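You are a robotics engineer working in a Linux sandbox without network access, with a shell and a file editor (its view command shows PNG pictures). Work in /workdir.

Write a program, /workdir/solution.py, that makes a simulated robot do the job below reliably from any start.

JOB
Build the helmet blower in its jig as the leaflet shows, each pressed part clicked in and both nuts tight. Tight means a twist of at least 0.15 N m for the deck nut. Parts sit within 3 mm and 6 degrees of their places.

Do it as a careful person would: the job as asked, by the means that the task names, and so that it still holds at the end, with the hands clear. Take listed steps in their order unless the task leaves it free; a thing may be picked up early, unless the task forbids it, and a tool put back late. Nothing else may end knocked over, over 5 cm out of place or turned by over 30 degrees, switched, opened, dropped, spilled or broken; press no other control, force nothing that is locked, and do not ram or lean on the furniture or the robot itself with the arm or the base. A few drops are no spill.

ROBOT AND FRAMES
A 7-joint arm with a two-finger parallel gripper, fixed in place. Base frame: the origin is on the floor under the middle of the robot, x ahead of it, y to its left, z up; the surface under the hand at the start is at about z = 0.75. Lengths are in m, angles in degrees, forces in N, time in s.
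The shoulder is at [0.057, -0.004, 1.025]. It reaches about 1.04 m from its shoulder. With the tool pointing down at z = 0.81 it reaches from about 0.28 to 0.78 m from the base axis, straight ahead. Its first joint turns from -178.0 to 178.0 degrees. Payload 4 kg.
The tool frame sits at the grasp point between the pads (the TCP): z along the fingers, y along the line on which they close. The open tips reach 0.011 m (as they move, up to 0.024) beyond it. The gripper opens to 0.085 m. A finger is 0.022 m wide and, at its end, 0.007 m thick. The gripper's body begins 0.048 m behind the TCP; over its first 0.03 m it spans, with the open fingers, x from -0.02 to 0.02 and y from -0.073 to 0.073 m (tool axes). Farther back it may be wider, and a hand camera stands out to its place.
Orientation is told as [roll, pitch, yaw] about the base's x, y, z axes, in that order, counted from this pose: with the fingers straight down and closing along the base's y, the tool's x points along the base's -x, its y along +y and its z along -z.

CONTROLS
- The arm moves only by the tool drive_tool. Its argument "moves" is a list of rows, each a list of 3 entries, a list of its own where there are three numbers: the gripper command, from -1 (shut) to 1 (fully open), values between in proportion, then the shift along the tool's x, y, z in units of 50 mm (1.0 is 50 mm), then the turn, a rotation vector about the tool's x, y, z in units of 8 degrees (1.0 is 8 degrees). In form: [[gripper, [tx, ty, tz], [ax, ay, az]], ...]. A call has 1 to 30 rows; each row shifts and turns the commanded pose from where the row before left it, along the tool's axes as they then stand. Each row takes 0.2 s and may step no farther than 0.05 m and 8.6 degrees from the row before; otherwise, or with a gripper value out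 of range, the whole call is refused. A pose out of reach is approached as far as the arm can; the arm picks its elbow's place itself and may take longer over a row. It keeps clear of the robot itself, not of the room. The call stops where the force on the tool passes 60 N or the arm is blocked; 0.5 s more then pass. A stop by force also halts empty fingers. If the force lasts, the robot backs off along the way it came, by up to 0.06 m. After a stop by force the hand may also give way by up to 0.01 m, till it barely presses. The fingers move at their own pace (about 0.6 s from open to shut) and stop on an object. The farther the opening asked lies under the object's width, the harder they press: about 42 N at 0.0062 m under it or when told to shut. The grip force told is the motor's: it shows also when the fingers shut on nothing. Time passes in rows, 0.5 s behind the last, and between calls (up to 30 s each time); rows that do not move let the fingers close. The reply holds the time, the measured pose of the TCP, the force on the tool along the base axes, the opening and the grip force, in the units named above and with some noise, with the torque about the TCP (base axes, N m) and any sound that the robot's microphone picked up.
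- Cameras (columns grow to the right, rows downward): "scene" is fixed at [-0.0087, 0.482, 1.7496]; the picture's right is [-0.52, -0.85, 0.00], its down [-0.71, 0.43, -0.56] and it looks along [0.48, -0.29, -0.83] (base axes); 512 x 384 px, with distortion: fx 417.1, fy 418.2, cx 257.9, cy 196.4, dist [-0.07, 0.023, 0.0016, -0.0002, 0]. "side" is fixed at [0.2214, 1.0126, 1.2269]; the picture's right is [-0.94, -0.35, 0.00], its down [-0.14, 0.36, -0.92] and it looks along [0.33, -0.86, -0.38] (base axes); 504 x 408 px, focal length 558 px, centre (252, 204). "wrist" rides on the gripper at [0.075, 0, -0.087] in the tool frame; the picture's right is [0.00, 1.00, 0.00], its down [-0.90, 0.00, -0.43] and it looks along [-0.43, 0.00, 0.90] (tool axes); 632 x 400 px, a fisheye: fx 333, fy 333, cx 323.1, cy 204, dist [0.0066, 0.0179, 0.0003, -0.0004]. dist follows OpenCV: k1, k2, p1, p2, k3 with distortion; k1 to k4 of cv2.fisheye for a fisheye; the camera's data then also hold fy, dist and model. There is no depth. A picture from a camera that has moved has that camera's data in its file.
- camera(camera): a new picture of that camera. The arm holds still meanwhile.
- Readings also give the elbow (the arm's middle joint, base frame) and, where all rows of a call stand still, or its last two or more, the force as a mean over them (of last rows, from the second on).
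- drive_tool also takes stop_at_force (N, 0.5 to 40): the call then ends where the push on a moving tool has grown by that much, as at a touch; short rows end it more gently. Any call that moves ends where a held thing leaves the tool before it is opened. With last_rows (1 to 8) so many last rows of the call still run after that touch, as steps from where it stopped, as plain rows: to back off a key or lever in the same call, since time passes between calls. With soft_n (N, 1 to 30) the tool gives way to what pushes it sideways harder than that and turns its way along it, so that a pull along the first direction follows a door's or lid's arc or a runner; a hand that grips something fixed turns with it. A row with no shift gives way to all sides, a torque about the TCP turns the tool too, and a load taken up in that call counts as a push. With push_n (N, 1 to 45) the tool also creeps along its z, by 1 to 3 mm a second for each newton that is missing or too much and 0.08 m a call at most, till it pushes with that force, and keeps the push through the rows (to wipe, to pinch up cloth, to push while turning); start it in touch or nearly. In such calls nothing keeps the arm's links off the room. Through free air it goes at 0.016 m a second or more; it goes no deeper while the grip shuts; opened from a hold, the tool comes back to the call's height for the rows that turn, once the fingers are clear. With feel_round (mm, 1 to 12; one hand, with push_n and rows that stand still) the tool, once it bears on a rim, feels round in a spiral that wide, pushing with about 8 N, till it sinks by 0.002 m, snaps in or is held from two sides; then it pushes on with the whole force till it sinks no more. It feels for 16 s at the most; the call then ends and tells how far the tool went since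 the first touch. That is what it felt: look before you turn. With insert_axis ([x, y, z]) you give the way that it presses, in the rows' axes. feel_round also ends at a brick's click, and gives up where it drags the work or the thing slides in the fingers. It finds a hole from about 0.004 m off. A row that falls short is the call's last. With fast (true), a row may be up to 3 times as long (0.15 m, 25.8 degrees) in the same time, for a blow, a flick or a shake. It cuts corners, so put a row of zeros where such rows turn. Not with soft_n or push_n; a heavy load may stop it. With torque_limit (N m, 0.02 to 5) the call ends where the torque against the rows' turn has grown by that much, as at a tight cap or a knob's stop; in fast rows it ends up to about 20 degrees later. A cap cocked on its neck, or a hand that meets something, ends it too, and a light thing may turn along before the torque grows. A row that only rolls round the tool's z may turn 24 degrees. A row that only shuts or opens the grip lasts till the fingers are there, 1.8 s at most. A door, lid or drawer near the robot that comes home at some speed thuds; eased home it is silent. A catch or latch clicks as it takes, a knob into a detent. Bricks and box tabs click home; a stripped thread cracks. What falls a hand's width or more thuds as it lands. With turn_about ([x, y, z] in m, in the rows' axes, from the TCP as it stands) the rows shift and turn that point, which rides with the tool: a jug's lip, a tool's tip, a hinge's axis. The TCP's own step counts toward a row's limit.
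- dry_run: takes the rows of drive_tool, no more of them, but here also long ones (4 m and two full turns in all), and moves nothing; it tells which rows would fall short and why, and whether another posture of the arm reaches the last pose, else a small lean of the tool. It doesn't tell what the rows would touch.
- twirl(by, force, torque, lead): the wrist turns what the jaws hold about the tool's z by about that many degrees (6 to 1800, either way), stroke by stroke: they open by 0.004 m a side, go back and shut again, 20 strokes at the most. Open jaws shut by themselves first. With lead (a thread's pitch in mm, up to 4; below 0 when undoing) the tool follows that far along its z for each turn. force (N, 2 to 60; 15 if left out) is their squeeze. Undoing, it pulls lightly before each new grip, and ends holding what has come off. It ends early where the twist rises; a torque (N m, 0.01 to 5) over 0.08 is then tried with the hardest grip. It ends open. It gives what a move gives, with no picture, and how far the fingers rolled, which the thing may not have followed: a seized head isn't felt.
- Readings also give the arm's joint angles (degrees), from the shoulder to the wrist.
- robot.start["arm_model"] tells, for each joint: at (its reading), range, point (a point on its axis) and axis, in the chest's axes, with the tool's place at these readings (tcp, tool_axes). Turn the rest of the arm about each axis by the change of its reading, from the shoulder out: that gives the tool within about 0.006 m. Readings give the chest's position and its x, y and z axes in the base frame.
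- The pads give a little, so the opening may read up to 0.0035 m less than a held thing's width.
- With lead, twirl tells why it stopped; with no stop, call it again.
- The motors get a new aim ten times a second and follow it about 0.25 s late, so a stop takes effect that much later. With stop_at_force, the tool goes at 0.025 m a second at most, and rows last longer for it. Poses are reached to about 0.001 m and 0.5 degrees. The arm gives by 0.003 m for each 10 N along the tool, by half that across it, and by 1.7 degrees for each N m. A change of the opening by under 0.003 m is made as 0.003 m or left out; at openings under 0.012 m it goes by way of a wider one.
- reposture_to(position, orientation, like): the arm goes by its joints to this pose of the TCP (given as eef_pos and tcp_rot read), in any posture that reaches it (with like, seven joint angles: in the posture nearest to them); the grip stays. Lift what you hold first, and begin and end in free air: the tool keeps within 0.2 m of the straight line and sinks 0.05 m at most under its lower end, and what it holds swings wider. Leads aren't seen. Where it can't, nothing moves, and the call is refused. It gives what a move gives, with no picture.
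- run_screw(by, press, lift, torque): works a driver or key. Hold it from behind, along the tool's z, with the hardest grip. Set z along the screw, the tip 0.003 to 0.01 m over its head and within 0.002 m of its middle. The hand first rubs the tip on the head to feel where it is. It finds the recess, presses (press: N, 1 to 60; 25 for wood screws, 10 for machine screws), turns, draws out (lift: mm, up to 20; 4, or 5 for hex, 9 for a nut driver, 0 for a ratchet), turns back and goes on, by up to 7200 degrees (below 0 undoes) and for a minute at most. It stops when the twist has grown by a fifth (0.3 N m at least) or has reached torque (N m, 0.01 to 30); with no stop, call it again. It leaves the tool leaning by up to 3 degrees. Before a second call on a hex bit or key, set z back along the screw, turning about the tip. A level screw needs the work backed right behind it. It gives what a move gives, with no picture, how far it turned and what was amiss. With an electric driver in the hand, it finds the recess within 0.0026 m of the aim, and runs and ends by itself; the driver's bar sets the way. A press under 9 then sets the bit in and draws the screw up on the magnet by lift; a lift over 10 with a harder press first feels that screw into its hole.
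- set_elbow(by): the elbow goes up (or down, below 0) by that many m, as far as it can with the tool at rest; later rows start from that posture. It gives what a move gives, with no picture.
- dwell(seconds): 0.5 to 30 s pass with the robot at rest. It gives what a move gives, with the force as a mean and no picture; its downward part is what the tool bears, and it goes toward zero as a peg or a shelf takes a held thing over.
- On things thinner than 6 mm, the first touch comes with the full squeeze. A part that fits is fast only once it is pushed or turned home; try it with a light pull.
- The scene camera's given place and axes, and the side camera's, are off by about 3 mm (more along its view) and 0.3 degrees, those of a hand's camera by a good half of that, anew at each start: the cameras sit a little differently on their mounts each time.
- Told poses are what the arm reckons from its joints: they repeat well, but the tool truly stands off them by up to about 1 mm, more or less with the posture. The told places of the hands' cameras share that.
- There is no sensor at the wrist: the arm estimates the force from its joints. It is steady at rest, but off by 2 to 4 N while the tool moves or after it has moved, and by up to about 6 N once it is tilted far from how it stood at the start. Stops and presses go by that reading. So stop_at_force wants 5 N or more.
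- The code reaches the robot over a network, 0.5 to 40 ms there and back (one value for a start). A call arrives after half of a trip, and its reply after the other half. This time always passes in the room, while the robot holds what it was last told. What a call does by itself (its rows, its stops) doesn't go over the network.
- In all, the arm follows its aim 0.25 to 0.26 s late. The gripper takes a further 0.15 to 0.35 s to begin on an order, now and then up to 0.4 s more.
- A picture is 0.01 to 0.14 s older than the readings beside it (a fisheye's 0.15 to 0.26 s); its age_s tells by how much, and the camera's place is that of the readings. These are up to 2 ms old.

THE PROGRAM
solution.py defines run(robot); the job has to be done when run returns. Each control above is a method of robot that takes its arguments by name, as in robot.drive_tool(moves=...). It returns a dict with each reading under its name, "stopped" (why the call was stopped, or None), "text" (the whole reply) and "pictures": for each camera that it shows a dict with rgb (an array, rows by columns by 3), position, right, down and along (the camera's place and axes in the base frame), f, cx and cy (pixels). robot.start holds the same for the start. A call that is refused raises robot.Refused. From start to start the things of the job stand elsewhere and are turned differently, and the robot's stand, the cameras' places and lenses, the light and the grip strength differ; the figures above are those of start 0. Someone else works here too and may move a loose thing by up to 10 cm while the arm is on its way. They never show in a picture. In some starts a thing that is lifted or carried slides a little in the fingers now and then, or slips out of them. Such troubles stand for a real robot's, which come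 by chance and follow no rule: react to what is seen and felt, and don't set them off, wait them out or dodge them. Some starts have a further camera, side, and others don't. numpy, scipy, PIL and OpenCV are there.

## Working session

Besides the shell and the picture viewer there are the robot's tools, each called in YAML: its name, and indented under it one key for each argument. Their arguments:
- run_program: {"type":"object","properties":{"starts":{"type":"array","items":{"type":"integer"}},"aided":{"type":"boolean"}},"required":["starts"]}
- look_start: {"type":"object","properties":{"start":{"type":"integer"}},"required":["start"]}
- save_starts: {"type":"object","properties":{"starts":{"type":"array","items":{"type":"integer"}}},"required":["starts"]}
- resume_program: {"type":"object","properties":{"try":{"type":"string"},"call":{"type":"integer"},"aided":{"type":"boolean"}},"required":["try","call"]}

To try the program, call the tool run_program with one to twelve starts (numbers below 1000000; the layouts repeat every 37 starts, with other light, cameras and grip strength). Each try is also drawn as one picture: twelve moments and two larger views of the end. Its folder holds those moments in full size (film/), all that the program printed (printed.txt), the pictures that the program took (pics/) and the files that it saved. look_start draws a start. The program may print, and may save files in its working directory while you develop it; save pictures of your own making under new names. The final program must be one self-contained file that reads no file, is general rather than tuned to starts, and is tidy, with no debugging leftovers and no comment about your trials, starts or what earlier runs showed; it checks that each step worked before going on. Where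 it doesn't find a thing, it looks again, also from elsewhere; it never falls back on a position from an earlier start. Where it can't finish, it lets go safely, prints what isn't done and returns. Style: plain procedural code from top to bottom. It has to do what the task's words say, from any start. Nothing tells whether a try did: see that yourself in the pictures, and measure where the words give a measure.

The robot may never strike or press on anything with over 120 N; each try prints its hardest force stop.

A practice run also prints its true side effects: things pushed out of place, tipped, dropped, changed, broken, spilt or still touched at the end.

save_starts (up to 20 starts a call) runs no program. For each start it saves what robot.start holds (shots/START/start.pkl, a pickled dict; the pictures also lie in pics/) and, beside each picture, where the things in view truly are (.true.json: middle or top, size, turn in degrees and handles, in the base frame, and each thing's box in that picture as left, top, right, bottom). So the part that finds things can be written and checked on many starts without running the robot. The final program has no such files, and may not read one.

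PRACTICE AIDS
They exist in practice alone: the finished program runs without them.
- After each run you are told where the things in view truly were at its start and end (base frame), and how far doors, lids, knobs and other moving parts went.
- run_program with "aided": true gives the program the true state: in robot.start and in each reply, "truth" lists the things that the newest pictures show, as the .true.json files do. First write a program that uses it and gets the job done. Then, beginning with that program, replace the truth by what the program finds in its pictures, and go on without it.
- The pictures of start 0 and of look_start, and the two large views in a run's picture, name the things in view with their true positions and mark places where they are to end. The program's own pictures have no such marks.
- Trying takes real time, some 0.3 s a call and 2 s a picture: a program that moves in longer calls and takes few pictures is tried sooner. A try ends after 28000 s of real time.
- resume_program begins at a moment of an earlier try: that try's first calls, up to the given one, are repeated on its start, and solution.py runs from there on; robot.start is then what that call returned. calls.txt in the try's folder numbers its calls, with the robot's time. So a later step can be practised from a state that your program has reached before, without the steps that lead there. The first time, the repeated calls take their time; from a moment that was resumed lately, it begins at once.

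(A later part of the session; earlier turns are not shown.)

```bash
cd /workdir; cat src/10_geometry.py src/20_models.py src/30_arm.py
```

```text
import functools
import itertools
import types

import cv2
import numpy as np
from scipy.spatial.transform import Rotation

MM = 0.001
UP = np.array([0.0, 0.0, 1.0])
BENCH_HEIGHT = 0.75


# ---------------------------------------------------------------- poses (4 x 4, base frame, m)

def pose(p=(0, 0, 0), R=None):
    T = np.eye(4)
    T[:3, 3] = p
    if R is not None:
        T[:3, :3] = R
    return T


def shift(x=0.0, y=0.0, z=0.0):
    return pose((x, y, z))


def turn(axis, degrees):
    """A turn about 'x', 'y' or 'z'."""
    T = np.eye(4)
    i, j = {"x": (1, 2), "y": (2, 0), "z": (0, 1)}[axis]
    T[i, i] = T[j, j] = np.cos(np.radians(degrees))
    T[j, i] = np.sin(np.radians(degrees))
    T[i, j] = -T[j, i]
    return T


def twist(v):
    """The pose of a shift (m) and a rotation vector (radians)."""
    return pose(v[:3], Rotation.from_rotvec(v[3:]).as_matrix())


def untwist(T):
    return np.r_[T[:3, 3], Rotation.from_matrix(T[:3, :3]).as_rotvec()]


def inv(T):
    return pose(-T[:3, :3].T @ T[:3, 3], T[:3, :3].T)


def apply(T, points):
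    return np.asarray(points) @ T[:3, :3].T + T[:3, 3]


def norm(v):
    return np.sqrt(np.sum(np.square(v), axis=-1))


def unit(v):
    return v / (norm(v)[..., None] + 1e-12)


def wrap(degrees):
    return (degrees + 180.0) % 360.0 - 180.0


def heading(v):
    return np.degrees(np.arctan2(v[1], v[0]))


def angle_between(a, b):
    return np.degrees(np.arccos(np.clip(np.dot(unit(a), unit(b)), -1, 1)))


# ---------------------------------------------------------------- shapes

def box(dx, dy, z0, z1, at=(0, 0), corner=0.0, wall=0.0):
    """An upright prism with rounded corners, hollow if it has a wall. Sizes are given in mm."""
    return np.array([at[0], at[1], z0, z1, dx / 2, dy / 2, corner, wall]) * MM


def rod(diameter, z0, z1, at=(0, 0), wall=0.0):
    return box(diameter, diameter, z0, z1, at, diameter / 2, wall)


def outline(prism, inset, step):
    """Points round a prism's section, and the outward normals there."""
    x, y, _, _, hx, hy, corner, _ = prism
    r = max(corner - inset, 0.0)
    a, b = hx - inset - r, hy - inset - r
    points, normals = [], []
    for quarter, (sx, sy) in enumerate(((1, 1), (-1, 1), (-1, -1), (1, -1))):
        n = int(np.ceil(r * np.pi / 2 / step)) + 1 if r > 1e-6 else 0
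        angles = (quarter + (np.arange(n) + 0.5) / max(n, 1)) * np.pi / 2
        arc = np.c_[np.cos(angles), np.sin(angles)]
        points.append([x + sx * a, y + sy * b] + r * arc)
        normals.append(arc)
        side = np.array([(0, 1), (-1, 0), (0, -1), (1, 0)][quarter], float)
        half, out = (a, b + r) if quarter % 2 == 0 else (b, a + r)
        n = int(round(2 * half / step))
        along = ((np.arange(n) + 0.5) / max(n, 1) * 2 - 1) * half
        points.append([x, y] + side * out + along[:, None] * [-side[1], side[0]])
        normals.append(np.tile(side, (n, 1)))
    return np.vstack(points), np.vstack(normals)


def section_distance(prism, x, y):
    """Signed distance in the plane from a prism's outer outline."""
    qx = np.abs(x - prism[0]) - prism[4] + prism[6]
    qy = np.abs(y - prism[1]) - prism[5] + prism[6]
    return np.hypot(np.maximum(qx, 0), np.maximum(qy, 0)) + np.minimum(np.maximum(qx, qy), 0) - prism[6]


def distance(solids, points):
    """Signed distance of points from a set of prisms, in the prisms' frame."""
    best = np.full(points.shape[:-1], np.inf)
    for prism in solids:
        d = section_distance(prism, points[..., 0], points[..., 1])
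        if prism[7]:
            d = np.abs(d + prism[7] / 2) - prism[7] / 2
        h = np.maximum(prism[2] - points[..., 2], points[..., 2] - prism[3])
        best = np.minimum(best, np.hypot(np.maximum(d, 0), np.maximum(h, 0)) + np.minimum(np.maximum(d, h), 0))
    return best


def hidden(solids, points, eye, margin=-0.15 * MM):
    """Which points the prisms hide from the eye; all in the prisms' frame."""
    out = np.zeros(len(points), bool)
    if not len(solids) or not len(points):
        return out
    way = eye - points
    way[np.abs(way) < 1e-9] = 1e-9
    s = np.asarray(solids)
    low = np.c_[s[:, 0] - s[:, 4], s[:, 1] - s[:, 5], s[:, 2]] - margin
    high = np.c_[s[:, 0] + s[:, 4], s[:, 1] + s[:, 5], s[:, 3]] + margin
    ta, tb = (low[:, None] - points) / way, (high[:, None] - points) / way
    t0 = np.maximum(np.minimum(ta, tb).max(2), 0)
    t1 = np.minimum(np.maximum(ta, tb).min(2), 1)
    k, i = np.nonzero(t0 < t1)
    t = t0[k, i] + np.linspace(0, 1, 7)[:, None] * (t1[k, i] - t0[k, i])
    d = section_distance(s[k].T, points[i, 0] + t * way[i, 0], points[i, 1] + t * way[i, 1])
    out[i[(d.min(0) < margin) & ((s[k, 7] == 0) | (d.max(0) > -s[k, 7] - margin))]] = True
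    return out


def line_samples(a, b, step):
    n = max(1, int(round(norm(b - a) / step)))
    points = a + ((np.arange(n) + 0.5) / n)[:, None] * (b - a)
    return points, np.tile(unit(b - a), (n, 1))


def shape(drawn, holes=(), lines=(), plain=(), bulk=(), step=2.0):
    """A thing's model. drawn: prisms whose edges show; holes: rims on a face; lines: further edges (mm);
    plain: prisms that hide things but show no edges; bulk: prisms that only the hand has to keep clear of."""
    step *= MM
    edges = [line_samples(np.array(a) * MM, np.array(b) * MM, step) for a, b in lines]
    rims = [(p, 0.0, p[2:4]) for p in drawn] + [(p, p[7], p[2:4]) for p in drawn if p[7]]
    for prism, inset, heights in rims + [(p, 0.0, p[3:4]) for p in holes]:
        xy, n = outline(prism, inset, step)
        for z in heights:
            edges.append((np.c_[xy, np.full(len(xy), z)], np.c_[-n[:, 1], n[:, 0], np.zeros(len(xy))]))
        if prism[6] <= inset and len(heights) == 2:
            for sx, sy in itertools.product((-1, 1), repeat=2):
                c = prism[:2] + [sx * (prism[4] - inset), sy * (prism[5] - inset)]
                edges.append(line_samples(np.r_[c, prism[2]], np.r_[c, prism[3]], step))
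    room = list(drawn) + list(plain) + list(bulk)
    skin = []
    for prism in room:
        xy = outline(prism, 0.0, max(4 * MM, prism[4] / 8))[0]
        for z in np.linspace(prism[2], prism[3], 2 + int((prism[3] - prism[2]) / 0.012)):
            skin.append(np.c_[xy, np.full(len(xy), z)])
    skin = np.vstack(skin)
    middle = (skin.min(0) + skin.max(0)) / 2
    weight = np.average([[0, 0, p[2:4].mean()] for p in room], 0, [p[4] * p[5] * (p[3] - p[2]) for p in room])
    return dict(points=np.vstack([e[0] for e in edges]), tangents=np.vstack([e[1] for e in edges]),
                rounded=[p for p in drawn if p[6] > 0], solids=list(drawn) + list(plain), room=room,
                step=step, skin=skin, middle=middle, weight=weight, reach=norm(skin - middle).max())


def visible_edges(model, eye):
    """The points and tangents of the edges and outlines that an eye sees, in the model's frame."""
    edges = [(model["points"], model["tangents"])]
    for x, y, z0, z1, hx, hy, r, _ in model["rounded"]:
        for sx, sy in itertools.product((-1, 1), repeat=2):
            cx, cy = x + sx * (hx - r), y + sy * (hy - r)
            far = np.hypot(eye[0] - cx, eye[1] - cy)
            if far > r * 1.05:
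                for side in (-1, 1):
                    a = np.arctan2(eye[1] - cy, eye[0] - cx) + side * np.arccos(r / far)
                    if np.cos(a) * sx > 0 and np.sin(a) * sy > 0:
                        c = [cx + r * np.cos(a), cy + r * np.sin(a)]
                        edges.append(line_samples(np.array(c + [z0]), np.array(c + [z1]), model["step"]))
    points, tangents = np.vstack([e[0] for e in edges]), np.vstack([e[1] for e in edges])
    keep = ~hidden(model["solids"], points, eye) & (np.abs((unit(eye - points) * tangents).sum(1)) < 0.97)
    return points[keep], tangents[keep]


# ---------------------------------------------------------------- the parts (mm, z up from the foot)

def strokes(corners, copies=1):
    """The lines through these corners, repeated round the z axis."""
    lines = []
    for k in range(copies):
        c = apply(turn("z", 360 / copies * k), corners)
        lines += list(zip(c, c[1:]))
    return lines


FAN_BLADES = strokes([(9, 3.1, 1.4), (27.1, 3.1, 1.4), (27.1, -3.1, 9.9), (9, -3.1, 9.9)], 7)
GUARD_RIBS = [line for y in (-1.7, 1.7) for line in strokes(
    [(25.6 * np.cos(a), y, 18.8 + 16.2 * np.sin(a)) for a in np.radians([10, 30, 45, 60, 75])], 8)]
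FILTER_PANELS = strokes([(6.2, -30, 6), (6.2, 30, 6), (6.2, 30, 42), (6.2, -30, 42), (6.2, -30, 6)], 2)

CORNERS = [(70, 47), (-70, 47), (70, -47), (-70, -47)]
STUDS = [(52, 0), (-52, 0)]
SLOTS = [(71, 0), (-71, 0)]
TIMER_AT, CUTOUT_AT = (30, -44), (-30, -44)
FLOOR, RIM, DECK_TOP = 4.0, 18.0, 62.0

SHAPES = {
    "base": shape([box(170, 124.2, 0, RIM, corner=12.5, wall=3.3), rod(37, FLOOR, 11.8, wall=3.3),
                   box(27.8, 25.8, FLOOR, 11.8, TIMER_AT, wall=2.55), box(29.7, 19.8, FLOOR, 11.8, CUTOUT_AT, wall=2.55)]
                  + [box(17.9, 75.8, FLOOR, 16, at, wall=2.55) for at in SLOTS]
                  + [rod(5.5, FLOOR, 71, at) for at in STUDS]
                  + [box(101.5, 9.6, 0, 11.6, (0, y)) for y in (-65.7, 65.7)]
                  + [box(9.6, 31.8, 0, 11.6, (x, 0)) for x in (-90.7, 90.7)],
                  plain=[box(169, 123, 0, FLOOR, corner=12.5)], step=3.5),
    "motor": shape([rod(29.2, 0, 28), rod(5, 28, 41.5)], step=1.5),
    "fan": shape([rod(18, 0, 20.3)], lines=FAN_BLADES, plain=[rod(16, 20, 21.5)], bulk=[rod(54.5, 0.5, 10.5)], step=1.5),
    "filter": shape([box(11.8, 69.5, 0, 47.7)], lines=FILTER_PANELS),
    "timer": shape([box(21.4, 19.6, 0, 39.8), rod(5.8, 39.8, 68.8)], step=1.5),
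    "cutout": shape([box(23.4, 13.6, 0, 27.7)], step=1.5),
    "deck": shape([box(170.3, 124.2, 0, 44, corner=12.6), rod(50, 44, 59, wall=4.1)]
                  + [rod(6.6, 44, 53, at) for at in CORNERS],
                  holes=[rod(6.2, 0, 44, at) for at in STUDS] + [rod(6.6, 0, 44, TIMER_AT), rod(31, 0, 44)], step=3.0),
    "nut": shape([rod(22, 0, 12)], holes=[rod(5.2, 0, 12), rod(5.2, 0, 0)], step=1.2),
    "wheel": shape([rod(22.9, 0, 10.2)], holes=[rod(19.9, 0, 13.7)], plain=[rod(19.5, 10, 13.6)], step=1.2),
    "heater": shape([rod(41.5, 0, 30, wall=6.2)], step=1.5),
    "duct": shape([rod(57, 0, 90, wall=3.25)]),
    "guard": shape([rod(56.6, 7.7, 18.8, wall=7), rod(49.4, 0, 7.7, wall=3.4)], lines=GUARD_RIBS,
                   plain=[rod(43.4, 2, 17, wall=0.9)], bulk=[rod(48, 18, 27), rod(36, 27, 33), rod(20, 33, 36.5)], step=1.5),
    "prop": shape([rod(13.1, 0, 71), rod(17.6, 75.5, 80.4)], holes=[rod(10, 0, 85.2)],
                  plain=[rod(13, 71, 82), rod(9.5, 82, 85)], step=1.5),
}

# Each kind's hue (degrees; None for greys), the turn about its axis after which it looks the same (0: any),
# whether it is the same upside down, and the ways it may rest: the usual ones, then those after a fall.
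UPRIGHT, FLAT, EDGE, INVERTED = np.eye(4), turn("y", 90) @ turn("z", 90), turn("y", 90), turn("y", 180)
KINDS = {name: types.SimpleNamespace(hue=hue, spin=spin, flips=flips, rests=rests) for name, hue, spin, flips, *rests in (
    ("deck", None, 360, False, [UPRIGHT]),
    ("duct", 185, 0, True, [UPRIGHT, FLAT]),
    ("prop", 46, 0, False, [UPRIGHT], [FLAT]),
    ("filter", None, 180, True, [UPRIGHT, EDGE], [FLAT]),
    ("heater", None, 0, True, [UPRIGHT], [FLAT]),
    ("guard", None, 45, False, [UPRIGHT]),
    ("fan", None, 360 / 7, False, [UPRIGHT], [INVERTED]),
    ("timer", 221, 180, False, [UPRIGHT, FLAT, EDGE]),
    ("cutout", 1, 180, True, [UPRIGHT, FLAT, EDGE]),
    ("wheel", 24, 0, False, [UPRIGHT], [FLAT, INVERTED]),
    ("motor", None, 0, False, [UPRIGHT, FLAT]),
    ("nut", None, 0, True, [UPRIGHT], [FLAT]))}

# The bench round the jig, in the jig's frame: x along the mat, y away from the robot, z up from the mat.
MAT, BLOWER = box(882, 165, -6, 0), box(162, 116, 0, DECK_TOP, corner=9)
FILTER_STANDS = shape([box(17.6, 75.8, 0, 9.5, (x, 40), wall=2.5) for x in (135, 180)], step=5)
BENCH = [(np.eye(4), shape([MAT], plain=[box(1250, 460, -40, -6, (0, -95)), box(1250, 500, -40, -12, (0, 385))], step=5)),
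         (np.eye(4), FILTER_STANDS),
         (shift(-0.408, 0.102, -0.006) @ turn("x", -30), shape([box(430, 10, 0, 310, (0, 5))], step=20)),
         (np.eye(4), shape([rod(76, -10, 52, (205, 158)), box(50, 60, -10, 22, (265, 150)),
                            box(100, 180, -10, 4, (330, 185)), box(230, 180, -10, 12, (530, 200)),
                            rod(290, -10, 290, (215, 385)), box(150, 200, -10, 140, (-75, 390)),
                            box(260, 260, -10, 200, (540, 410))], step=20))]


# ---------------------------------------------------------------- the hand (tool frame)

WIDEST = 0.085
CAMERA_AT = np.array([0.075, 0.0, -0.087])


def fingertip(opening):
    """How far the tips stand out beyond the TCP at this opening."""
    return np.sqrt(0.0575 ** 2 - (opening / 2 - 0.0057) ** 2) - 0.033


def link(a, b, width, thickness):
    d = b - a
    return (shift(0, *a * MM) @ turn("x", -np.degrees(np.arctan2(*d))),
            [box(width, thickness, -0.3 * thickness, norm(d) + 0.3 * thickness)])


def fingers(opening):
    """The two finger linkages as (pose, prisms)."""
    half, tip = opening / MM / 2, fingertip(opening) / MM
    root, pivot = np.array([13.2, -77.5]), np.array([half + 7.5, tip - 44.5])
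    swing = np.arctan2(37, 44) - np.arctan2(*(pivot - root))
    outer = pivot + [18, -6.5]
    crank = np.array([30.6, -83.5]) + 31.7 * np.array([np.cos(swing - 0.12), np.sin(swing - 0.12)])
    out = [(np.eye(4), [box(22, 7, tip - 37.5, tip, (0, s * (half + 3.5))) for s in (1, -1)]
            + [box(15, 7, tip - 42, tip - 10, (0, s * (half + 10))) for s in (1, -1)])]
    for m in (np.array([1, 1]), np.array([-1, 1])):
        out += [link(m * pivot, m * outer, 27, 12), link(m * root, m * pivot, 39, 12), link(m * outer, m * crank, 27, 11)]
    return out


HAND_BODY = [(np.eye(4), [box(28, 40, -100, -49), box(32, 80, -100, -62), rod(76, -140, -100),
                          box(24, 30, -122, -83, (-41, 0)), box(50, 96, -166, -141, (55, 0)), rod(92, -320, -140)]),
             (pose(CAMERA_AT) @ turn("y", -25.5), [box(28, 28, -27, 1)])]


def surface(bodies, step):
    """Points on the sides and lower ends of the hand's prisms."""
    out = []
    for T, prisms in bodies:
        for p in prisms:
            xy = np.vstack([outline(p, 0.0, step)[0], p[:2] + (p[4:6] - 0.3 * p[6]) * [(1, 1), (1, -1), (-1, 1), (-1, -1)]])
            out += [apply(T, np.c_[xy, np.full(len(xy), z)]) for z in np.linspace(p[2], p[3], 2 + int((p[3] - p[2]) / step))]
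            for inset in np.arange(step, min(p[4:6]), step):
                xy = outline(p, inset, step)[0]
                out.append(apply(T, np.c_[xy, np.full(len(xy), p[3])]))
    return np.vstack(out)


@functools.lru_cache(maxsize=None)
def hand_points(opening_mm):
    linkage = fingers(opening_mm * MM)
    return np.vstack([surface(linkage[:1], 3 * MM), surface(linkage[1:], 6 * MM), surface(HAND_BODY, 10 * MM)])


# ---------------------------------------------------------------- the arm

# What the program knows: the last reading, the commanded pose and opening, the jig, the parts, what is held,
# and the catches heard to click in during this step less those heard to pop out.
S = types.SimpleNamespace()
DOWN = pose(R=np.diag([-1.0, 1.0, -1.0]))
GIVE = 0.55 * MM  # how far the tool stays behind its aim for each newton that it pushes with


class Trouble(Exception):
    """A step went wrong in a way that asks for a new look and another try."""


class Stuck(Exception):
    """The job can not go on."""


def take_reading(reply):
    S.reply = reply
    S.tool = pose(reply["eef_pos"], Rotation.from_euler("xyz", reply["tcp_rot"], degrees=True).as_matrix()) @ DOWN
    S.width = reply["gripper_width"]
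    for line in reply["text"].splitlines():
        if line.startswith("heard"):
            S.clicks += line.count("snap") + line.count("click") - line.count("pop")
    return reply


def begin(robot):
    S.robot, S.clicks = robot, 0
    take_reading(robot.start)
    S.aim, S.opening = S.tool, WIDEST
    arm = robot.start["arm_model"]
    point = np.array(arm["point"])
    S.shoulder = np.r_[point[0, :2], point[1, 2]] + robot.start["chest position"]
    S.upper_arm, S.forearm = norm(point[3] - point[1]), norm(point[5] - point[3])
    S.hand_length = norm(arm["tcp"] - point[5])
    S.mount = np.eye(4)
    S.jig, S.held, S.hold = None, None, None
    S.parts, S.mistaken, S.grasps_tried = [], [], []


def azimuth(p):
    return heading(p[:2] - S.shoulder[:2])


def lean_and_wrist(T):
    """A tool pose as its lean from straight down (a rotation vector) and the wrist's turn in degrees,
    which is 0 with the camera on the side away from the robot."""
    axis = np.cross(-UP, T[:3, 2])
    lean = unit(axis) * np.arctan2(norm(axis), -T[2, 2])
    level = Rotation.from_rotvec(-lean).apply(T[:3, 0])
    return lean, wrap(heading(level) - azimuth(T[:3, 3]))


def tool_at(p, wrist=0.0, lean=(0.0, 0.0, 0.0)):
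    p = np.asarray(p, float)
    return twist(np.r_[p, lean]) @ turn("z", azimuth(p) + wrist + 180) @ DOWN


def strain(T):
    """0 for an easy pose of the arm, growing toward its limits, infinite beyond them."""
    to_wrist = T[:3, 3] - S.hand_length * T[:3, 2] - S.shoulder
    d, flat = norm(to_wrist), norm(to_wrist[:2])
    longest = S.upper_arm + S.forearm - 0.012
    if not 0.29 < d < longest or flat < 0.22:
        return np.inf
    droop = np.arccos((S.forearm ** 2 + d * d - S.upper_arm ** 2) / (2 * S.forearm * d))
    slope = np.arctan2(to_wrist[2], flat) - droop
    bend = angle_between(np.r_[to_wrist[:2] / flat * np.cos(slope), np.sin(slope)], T[:3, 2])
    lean, wrist = lean_and_wrist(T)
    widest = 165 - 0.8 * np.degrees(norm(lean))
    if bend > 110 or abs(wrist) > widest:
        return np.inf
    return (wrist / widest) ** 4 + max(0.0, d - longest + 0.02) / 0.02 + max(0.0, bend - 95) / 15


def between(a, b, step, spin):
    """Poses from a to b: a straight line, with the wrist turning the way that its joint allows."""
    (lean_a, wrist_a), (lean_b, wrist_b) = lean_and_wrist(a), lean_and_wrist(b)
    if abs(wrist_a - wrist_b) > 340:
        wrist_b = wrist_a + wrap(wrist_b - wrist_a)
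    yaw_a = azimuth(a[:3, 3]) + wrist_a
    yaw = wrap(azimuth(b[:3, 3]) - azimuth(a[:3, 3])) + wrist_b - wrist_a
    whole = np.degrees(norm(lean_b - lean_a)) + abs(yaw)
    n = max(1, int(np.ceil(max(norm(b[:3, 3] - a[:3, 3]) / step, whole / spin))))
    return [twist(np.r_[a[:3, 3] + f * (b[:3, 3] - a[:3, 3]), lean_a + f * (lean_b - lean_a)])
            @ turn("z", yaw_a + f * yaw + 180) @ DOWN for f in np.arange(1, n + 1) / n]


def row(step=np.eye(4)):
    v = untwist(step)
    return [float(np.clip(2 * S.opening / WIDEST - 1, -1, 1)), (v[:3] / 0.05).tolist(), (np.degrees(v[3:]) / 8).tolist()]


def drive(path, **options):
    """One call through these poses. Returns whether it ran to its end."""
    reply = take_reading(S.robot.drive_tool(moves=[row(inv(a) @ b) for a, b in zip([S.aim] + path, path)], **options))
    whole = not reply["stopped"] and "out of reach" not in reply["text"]
    if not whole:
        S.aim = S.tool
    elif "push_n" in options:
        S.aim = raised(S.tool, -GIVE * options["push_n"])
    else:
        S.aim = path[-1]
    return whole


def path_through(goals, step):
    path = [S.aim]
    for goal in goals:
        path += between(path[-1], goal, step, 8.0)
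    return path[1:]


def on_aim():
    miss = untwist(inv(S.aim) @ S.tool)
    return norm(miss[:3]) < 0.0015 and norm(miss[3:]) < np.radians(0.9)


def move(*goals, step=0.045, settle=0):
    """Drives through the goals in turn, in free air. Returns whether the tool got there."""
    for _ in range(3):
        path = path_through(goals, step) + [goals[-1]] * settle
        if not all(drive(path[i:i + 30]) for i in range(0, len(path), 30)):
            return False
        if not on_aim():
            drive([S.aim] * 2)
        if on_aim():
            S.aim = S.aim @ twist(0.25 * untwist(inv(S.aim) @ S.tool))
            return True
        log("miss", small(inv(S.aim) @ S.tool), S.reply["ft_force"])  #D
        S.aim, goals = S.tool, goals[-1:]
        if norm(S.reply["ft_force"]) > 9:
            break
    return False


def feel_toward(goal, force, step=0.0015):
    """Goes slowly toward the goal till something pushes back with that force. Returns whether something did."""
    path, way = path_through([goal], step) + [goal], unit(goal[:3, 3] - S.aim[:3, 3])
    met = not all(drive(path[i:i + 30], stop_at_force=force) for i in range(0, len(path), 30))
    if "row's line" in S.reply["text"]:
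        S.aim = shift(*way * (way @ (S.tool - goal)[:3, 3])) @ goal
    return met


def push_down(force):
    """Aims under where the tool stands, so that the arm's own give makes about that push."""
    goal = raised(S.aim, over(S.aim) - GIVE * force)
    drive(path_through([goal], 0.003) + [goal] * 2)


def roll(degrees):
    """Turns the tool about its own axis."""
    n = max(1, int(np.ceil(abs(degrees) / 23.9)))
    return drive([S.aim @ turn("z", degrees * k / n) for k in range(1, n + 1)])


def set_opening(opening):
    S.opening = min(max(opening, 0.0), WIDEST)
    drive([S.aim] * 3)


def raised(T, height):
    return shift(0, 0, height) @ T


def over(T):
    """How much higher than that pose the tool stands."""
    return S.tool[2, 3] - T[2, 3]
```

```bash
cd /workdir; cat src/50_travel.py src/60_survey.py src/65_plan.py
```

```text
# ---------------------------------------------------------------- keeping clear of things

def surroundings(skip=(), bench=True):
    bodies = things(skip)
    return bodies + [(S.jig @ T, model) for T, model in BENCH] if bench and S.jig is not None else bodies


def gap(points, bodies, most=0.03):
    """The least distance of the points from the bodies, counted up to most."""
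    for T, model in bodies:
        near = points[norm(points - apply(T, model["middle"])) < model["reach"] + most]
        local = apply(inv(T), near)
        for prism in model["room"]:
            close = ((local[:, 2] < prism[3] + most) & (np.abs(local[:, 0] - prism[0]) < prism[4] + most)
                     & (np.abs(local[:, 1] - prism[1]) < prism[5] + most))
            if close.any():
                most = min(most, distance([prism], local[close]).min())
        if most < 0:
            break
    return most


def carried_points():
    """Points on the hand and on what it holds, in the tool frame."""
    points = hand_points(round(S.width / MM / 2) * 2)[::3]
    if S.held is not None:
        points = np.vstack([points, apply(S.hold, SHAPES[S.held.kind]["skin"])])
    return points


def within_reach(T):
    """The pose drawn toward the robot as far as the arm's length requires."""
    to_wrist = T[:3, 3] - S.hand_length * T[:3, 2] - S.shoulder
    excess = norm(to_wrist[:2]) - np.sqrt((S.upper_arm + S.forearm - 0.014) ** 2 - to_wrist[2] ** 2)
    return shift(*(-max(excess, 0) * unit(to_wrist[:2]))) @ T


def way_to(goal, berth):
    """Waypoints to the goal: straight up, across at the lowest height that clears everything, and straight down."""
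    points, bodies = carried_points(), surroundings()
    start = S.aim
    across = norm(goal[:2, 3] - start[:2, 3])
    room = berth + min(0.025, 0.004 + 0.3 * (across + 0.1 * norm(untwist(inv(start) @ goal)[3:])))
    lowest = min(start[2, 3], goal[2, 3])
    if S.held is None and across > 0.1:
        lowest = max(lowest, BENCH_HEIGHT + 0.135)
    for height in np.arange(min(lowest, 1.19), 1.2, 0.015):
        a, b = (within_reach(raised(T, height - T[2, 3])) if height > T[2, 3] else T for T in (start, goal))
        if all(gap(apply(T, points), bodies, room) >= room for T in [a] + between(a, b, 0.02, 12.0)):
            break
    return [T for T, end in ((a, start), (b, goal)) if T is not end] + [goal]


def travel(goal, settle=2, berth=0.0):
    for _ in range(2):
        if move(*way_to(goal, berth), settle=settle):
            return
        if "out of reach" not in S.reply["text"]:
            break
        unwind(goal[:3, 3])
    raise Trouble("the arm did not get where it was sent")


def camera_pose(target, far, R):
    """The pose with the tool turned as R from which the camera looks straight at the target from that far."""
    R = R[:3, :3]
    return pose(target - R @ (CAMERA_AT + far * unit(np.array([-0.43, 0.0, 0.9]))), R)


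def unwind(p):
    """Brings the arm into its plain posture, elbow up and wrist in mid range, high over the bench's front."""
    move(within_reach(raised(S.aim, max(0.0, 1.1 - S.aim[2, 3]))))
    side = azimuth(p)
    for far, height in ((0.42, 1.1), (0.36, 1.15), (0.48, 1.2)):
        goal = np.r_[S.shoulder[:2] + far * unit(p[:2] - S.shoulder[:2]), height]
        try:
            take_reading(S.robot.reposture_to(position=goal.tolist(), orientation=[0.0, 0.0, float(wrap(side + 180))],
                                              like=[float(side), 15, 0, 80, 0, 85, 0]))
            S.aim = S.tool
            return
        except S.robot.Refused:
            continue


# ---------------------------------------------------------------- the first look round

def new_part(name, kind, T=None, fixed=False):
    part = types.SimpleNamespace(name=name, kind=kind, T=T, fixed=fixed, seated=False, caught=False, parked=False,
                                 askew=False, way_known=False, missed=False, faint=False, silent=False,
                                 last_seen=np.zeros(3), turnovers=0, strokes=0, spots=[])
    S.parts.append(part)
    return part


def named(name):
    return next(part for part in S.parts if part.name == name)


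WHOLE_BENCH = [(x, 0.0) for x in np.linspace(-0.42, 0.42, 7)] + [(x, -0.13) for x in np.linspace(0.42, -0.42, 5)]
WHOLE_BENCH_AGAIN = [(x, -0.2) for x in np.linspace(-0.45, 0.45, 6)] + [(x, 0.05) for x in np.linspace(0.49, -0.49, 8)]


def survey(spots, yaws=(-90, -120, -60)):
    """Pictures from above of spots given in the jig's frame."""
    views = []
    for x, y in spots:
        target = apply(S.jig, (x, y, 0))
        options = [camera_pose(target, far, S.jig @ turn("x", lean) @ turn("z", yaw) @ DOWN)
                   for far in (0.28, 0.34) for yaw in yaws for lean in (22, 10, 35, 0, 48)]
        for goal in options:
            if strain(goal) < 1 and gap(apply(goal, hand_points(84)), surroundings()) >= 0.03:
                travel(goal)
                views.append(look())
                break
    return views


def find_base(views):
    """The jig's pose from views of it, starting from the rough one; None if the base is not seen there."""
    model, base = SHAPES["base"], S.jig[:3, 3]
    views = sorted(views, key=lambda view: norm(view["T"][:3, 3] - base))[:2]
    guesses = [S.jig @ turn("z", a) for a in np.arange(-6, 6.1, 1.5)]
    T = best_match(model, guesses, views, grid(0.045, 0.0015))[0][1]
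    T, share = fit(model, T, views, leeway((10, 10, 3), (0.1, 0.1, 3)), spans=(3, 3, 2, 2, 1.5))
    return shift(0, 0, base[2] - T[2, 3]) @ T if share > 0.3 else None


def circle_round(height, far):
    """Pictures from all round of the spot that high over the jig's middle."""
    target, views = apply(S.jig, (0, 0, height)), []
    outward = np.cross(-UP, np.r_[unit(target[:2] - S.shoulder[:2]), 0])
    for wrist, lean in ((-125, 0), (-60, 0), (0, 24), (0, -12), (60, 0), (125, 0)):
        for more in (0, 8, 16):
            goal = camera_pose(target, far, tool_at(target, wrist, np.radians(lean + more) * outward))
            if np.isfinite(strain(goal)):
                travel(goal, settle=3)
                views.append(look())
                break
    return views


def remember_the_deck():
    """Replaces the earlier pictures of the jig, now that the deck is on."""
    set_opening(WIDEST)
    S.earlier = [view for view in S.earlier if norm(view["tool"][:2, 3] - S.jig[:2, 3]) > 0.12]
    S.earlier += [bare(view) for view in circle_round(DECK_TOP * MM, 0.33)]


def revisit(earlier, berth):
    """New pictures from where these were taken, with the edges that are new in them."""
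    views = []
    for before in sorted(earlier, key=lambda view: view["time"]):
        travel(before["tool"], berth=berth)
        views.append(look())
        views[-1]["new"] = new_edges(views[-1], before)
        log("revisit", before["time"])  #D
    return views


def search_for(part):
    """Looks for a part whose place is not known: round where it was last seen, then over the whole bench.
    The hand keeps so far from everything that the part could stand on top of it."""
    set_opening(WIDEST)
    berth, views = SHAPES[part.kind]["skin"][:, 2].max(), []
    earlier = [view for view in S.earlier if gap(apply(view["tool"], hand_points(84)), things(), berth) >= berth]
    earlier.sort(key=lambda view: norm(apply(view["T"], (0, 0, 0.25))[:2] - part.last_seen[:2]))
    for some, enough in ((earlier[:6], 0.4), (earlier[6:], 0.3)):
        views += revisit(some, berth)
        find_parts(views, 0.52)
        if part.T is None:
            find_fallen(part, views, enough)
        if part.T is not None:
            return
    views.clear()
    find_parts(survey(WHOLE_BENCH_AGAIN, (-60, -120, -90)))
    if part.T is None:
        raise Stuck("the " + part.name + " can not be found")


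# ---------------------------------------------------------------- choosing grasps

# Where each kind is gripped (mm): its width between the pads, the yaw of the closing line from its y axis
# (None: round), half the face's breadth, and the heights between which the face lies.
GRIPS = {
    "motor": [(29.6, None, 0, 1, 27.5)],
    "fan": [(18, None, 0, 11, 20.3)],
    "filter": [(70, 0, 6, 0, 48), (12, 90, 35, 0, 48)],
    "timer": [(20, 0, 11, 0, 40), (22, 90, 10, 0, 40)],
    "cutout": [(14, 0, 12, 0, 28), (24, 90, 7, 0, 28)],
    "deck": [(50, None, 0, 44, 59)],
    "nut": [(22, None, 0, 0, 12)],
    "wheel": [(23, None, 0, 0, 10.2)],
    "heater": [(41.5, None, 0, 0, 30)],
    "duct": [(57, None, 0, 0, 90)],
    "guard": [(56.6, None, 0, 7.7, 18.8)],
    "prop": [(17.6, None, 0, 75.5, 80.4)],
}
GRIPS_WHEN_FALLEN = {"timer": [(5.8, None, 0, 42, 68)], "prop": [(13, None, 0, 20, 62)],
                     "fan": [(53.5, 90 + k * 360 / 7, 12, 1.4, 9.9) for k in range(7)]}
# Squat parts fall upright by themselves when they are let go on their foot's edge, tilted so many degrees.
TOPPLES = {"fan": 60, "guard": 40, "nut": 35, "wheel": 35, "heater": 30}


def is_round(kind):
    return KINDS[kind].spin < 90


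def grasps(kind, T, tilts, fine):
    """The ways to grip a kind that rests at T, tilted so many degrees from its axis: (cost, width, tool in its frame).
    With fine there are more of them, also off the middle of the pads."""
    first_yaw = heading(np.cross(T[2, :3], UP)) - 90 if abs(T[2, 2]) < 0.998 else 0.0
    all_round = first_yaw + np.arange(0, 360, 10 if fine else 15)
    for width, yaw, breadth, z0, z1 in GRIPS[kind] + (GRIPS_WHEN_FALLEN.get(kind, []) if T[2, 2] < 0.9 else []):
        across, up = np.meshgrid(np.linspace(-breadth, breadth, 15 if breadth else 1), np.linspace(z0, z1, 25))
        face = np.c_[across.ravel(), 0 * up.ravel(), up.ravel()] * MM
        tip = fingertip(width * MM)
        for tilt, aside in itertools.product(tilts, (0, -4, 4, -7, 7) if fine else (0,)):
            yaws = [a for a in (all_round if yaw is None else (yaw, yaw + 180))
                    if abs((T @ turn("z", a))[2, 1]) < 0.55 and (T @ turn("z", a) @ turn("y", tilt))[2, 2] > 0.33]
            heights = np.linspace(z0, z1, 3 + min(int((z1 - z0) / 5), 7))[::1 if abs(tilt) <= 90 else -1]
            if tilt % 180 == 0:
                places = [(heights[-1], bite) for bite in (5, 6.5, 8, 9.5, 11, 13, 16, 20, 25, 30) if bite < z1 - z0 + 10]
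            else:
                places = itertools.product(heights[1:], (0, 2.5, 5, 8, 12))
            for height, bite in places if yaws else []:
                G = shift(0, 0, height * MM) @ turn("y", tilt) @ DOWN @ shift(aside * MM, 0, bite * MM - tip)
                on_pad = apply(inv(G), face)
                on_pad = on_pad[(np.abs(on_pad[:, 0]) < 10 * MM) & (on_pad[:, 2] < tip - 0.5 * MM) & (on_pad[:, 2] > tip - 0.036)]
                lever = norm(on_pad.std(0)) if len(on_pad) > 3 else 0.0
                if lever > 1.1 * MM and on_pad[:, 2].min() < tip - 3.5 * MM:
                    cost = 4 * MM / lever + min(abs(tilt), 180 - abs(tilt)) / 90 + abs(aside) / 10 + 2 * (width < 10)
                    for a in yaws:
                        yield cost + 3 * abs((T @ turn("z", a))[2, 1]), width * MM, turn("z", a) @ G


def room_for_hand(tool, width, bodies, own):
    """(cost, margin): how tight it is to come down onto a grasp with the fingers a margin wider on each side."""
    best = (np.inf, None)
    points = apply(tool, hand_points(round(width / MM)))
    shut = gap(points, bodies, 0.006)
    if shut < 0.8 * MM or gap(points, [own], 0.001) < -1.2 * MM:
        return best
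    for margin in (5 * MM, 3 * MM, 2 * MM):
        points = apply(tool, hand_points(round(min(width + 2 * margin, WIDEST) / MM)))
        low = points[points[:, 2] < points[:, 2].min() + 0.06]
        points = np.vstack([points] + [low[::2] + rise * UP for rise in (0.008, 0.02, 0.04)])
        room = min(shut, gap(points, bodies, 0.006), gap(points, [own], 0.006) + 0.5 * MM)
        if room > 0.8 * MM:
            best = min(best, (3 * MM / room + 2 * MM / margin - 0.9, margin), key=lambda item: item[0])
        if room >= min(shut, margin):
            break
    return best


def tool_cost(tool):
    lean, wrist = lean_and_wrist(tool)
    return 2 * strain(tool) + 0.5 * norm(lean) ** 2


def failures_near(tool):
    """How often a grasp much like this one has just failed."""
    return sum(norm(tool[:3, 3] - other[:3, 3]) < 0.008 and norm(tool[:3, :3] - other[:3, :3]).max() < 0.4
               for other in S.grasps_tried)


def either_way_up(part):
    return KINDS[part.kind].flips and not part.way_known


def turned_over(kind, T):
    middle = shift(*SHAPES[kind]["middle"])
    return T @ middle @ INVERTED @ inv(middle)


def plan_transfer(part, targets, tilts, fine):
    """The best grasp to take the part from where it rests to one of the (cost, pose) targets, or None."""
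    model, bodies, known = SHAPES[part.kind], surroundings([part.name]), {}

    def room(tool, width, T):
        key = (np.round(tool[:3] * 2000).astype(int).tobytes(), width)
        if key not in known:
            known[key] = room_for_hand(tool, width, bodies, (T, model))
        return known[key]

    def ends(G):
        """The target poses for this grasp with the arm's cost there, cheapest first."""
        spun = inv(turn("z", heading(G[:2, 1]))) if is_round(part.kind) else np.eye(4)
        key = np.round((spun @ G)[:3, :3], 2).tobytes()
        if key not in known:
            known[key] = sorted(((cost + tool_cost(P @ spun @ G), k) for k, (cost, P) in enumerate(targets)))[:12]
        return [(cost, targets[k][1] @ spun) for cost, k in known[key] if np.isfinite(cost)]

    options = []
    for T in [part.T, turned_over(part.kind, part.T)][:1 + either_way_up(part)]:
        for cost, width, G in grasps(part.kind, T, tilts, fine):
            cost += tool_cost(T @ G) + 0.8 * failures_near(T @ G)
            if np.isfinite(cost) and ends(G):
                options.append((cost + ends(G)[0][0], cost, T, width, G))
    best = types.SimpleNamespace(cost=9.0)
    for least, cost, T, width, G in sorted(options, key=lambda option: option[0])[:6000]:
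        if least > best.cost - 0.1:
            break
        tight, margin = room(T @ G, width, T)
        for end_cost, P in ends(G):
            if cost + tight + end_cost > best.cost - 0.1:
                break
            end_tight, end_margin = room(P @ G, width, P)
            if cost + tight + end_cost + end_tight < best.cost and np.isfinite(strain(P @ G)):
                best = types.SimpleNamespace(cost=cost + tight + end_cost + end_tight, T=T, G=G, P=P, width=width,
                                             margin=margin, end_margin=end_margin)
    return best if best.cost < 9.0 else None


def seat_of(part):
    return named(part.host).T @ part.seat


def seats(part):
    step = 15 if is_round(part.kind) else KINDS[part.kind].spin
    return [(0.0, seat_of(part) @ turn("z", yaw)) for yaw in np.arange(0, 360, step)]


def parking_places(part, rest, nearest=0.36):
    """Free spots on the bench's front strip, with the part turned as rest and at all yaws."""
    model, others, out = SHAPES[part.kind], things([part.name]), []
    here = S.tool[:3, 3] if part is S.held else part.T[:3, 3]
    for x, y in itertools.product(np.arange(-0.48, 0.49, 0.06), (-0.17, -0.23)):
        spot = apply(S.jig, (x, y - max(0.0, model["reach"] - 0.085), 0))
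        far = norm(spot[:2] - S.shoulder[:2])
        if nearest < far < 0.66 and gap(spot[None], others, 0.2) > model["reach"] + 0.05:
            used = sum(norm((spot - other)[:2]) < 0.04 for other in part.spots[1:])
            out.append((2 * norm(spot - here) + 3 * abs(far - 0.52) + 0.4 * used, spot))
    poses = []
    for cost, spot in sorted(out, key=lambda item: item[0])[:8]:
        T = settled(model, pose(spot, rest[:3, :3]) @ shift(*-model["middle"]))
        poses += [(cost, shift(*spot) @ turn("z", yaw) @ shift(*-spot) @ T) for yaw in range(0, 360, 20)]
    return poses


def tilt_of(part):
    tilt = angle_between(part.T[:3, 2], UP)
    return min(tilt, 180 - tilt) if either_way_up(part) else tilt


def handy_to_stand_up(part):
    """Parking places where the part lies on its side, in line with the robot."""
    if is_round(part.kind) or tilt_of(part) >= 135:
        rests = [FLAT @ turn("z", spin) for spin in range(0, 360, 180 if is_round(part.kind) else 90)]
    else:
        rests = [level(part.kind, part.T)]
    poses = []
    for rest in rests:
        for cost, P in parking_places(part, rest, 0.49):
            off = angle_between(P[:2, 2], S.shoulder[:2] - P[:2, 3])
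            if (min(off, 180 - off) if either_way_up(part) else off) < 25:
                poses.append((cost, P))
    return poses


def both_ways(*tilts):
    return sorted({sign * tilt for tilt in tilts for sign in (1, -1)}, key=abs)


def ways_on(part, to_seat, fine):
    """The moves that bring a part nearer to its seat, best first: (what it leads to, targets, tilts of the tool)."""
    tilt = tilt_of(part)
    if tilt < 4 and to_seat and on_the_bench(part.kind, part.T):
        yield "seat", seats(part), [0]
        yield "seat", seats(part), both_ways(11, 22)
    if 45 <= tilt < 135:
        yield "bench", parking_places(part, UPRIGHT), both_ways(48, 55, 62, 69)
    if tilt >= 45 and part.kind in TOPPLES:
        on_edge = [place for lean in both_ways(TOPPLES[part.kind]) for place in parking_places(part, turn("x", lean))]
        yield "topple", on_edge, both_ways(62, 76, 90, 104, 111, 118, 125)
    if tilt >= 135 and part.kind != "fan":
        yield "bench", handy_to_stand_up(part), both_ways(118, 125, 132, 139, 146)
    if fine or not part.parked:
        if tilt < 45:
            yield "bench", parking_places(part, UPRIGHT), both_ways(0, 11, 22, 33) + both_ways(6, 16) * fine
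        elif tilt < 135:
            yield "bench", handy_to_stand_up(part), both_ways(90, 75, 105, 60, 120)
        else:
            yield "bench", parking_places(part, INVERTED, 0.49), [180] + both_ways(169, 158)
    if fine and not on_the_bench(part.kind, part.T):
        yield "topple", parking_places(part, part.T), both_ways(*range(0, 181, 15))


def next_move(part, to_seat=True):
    """A plan that takes the part to its seat or else to a spot from which that is easier; None if there is none."""
    for fine in (False, True):
        plans = []
        for leads_to, targets, tilts in ways_on(part, to_seat, fine):
            plan = plan_transfer(part, targets, tilts, fine)
            if plan:
                plan.leads_to = leads_to
                if plan.cost < 4.8 or part.parked or fine:
                    return plan
                plans.append((plan.cost + len(plans), plan))
        if plans:
            return min(plans, key=lambda item: item[0])[1]
    return None
```

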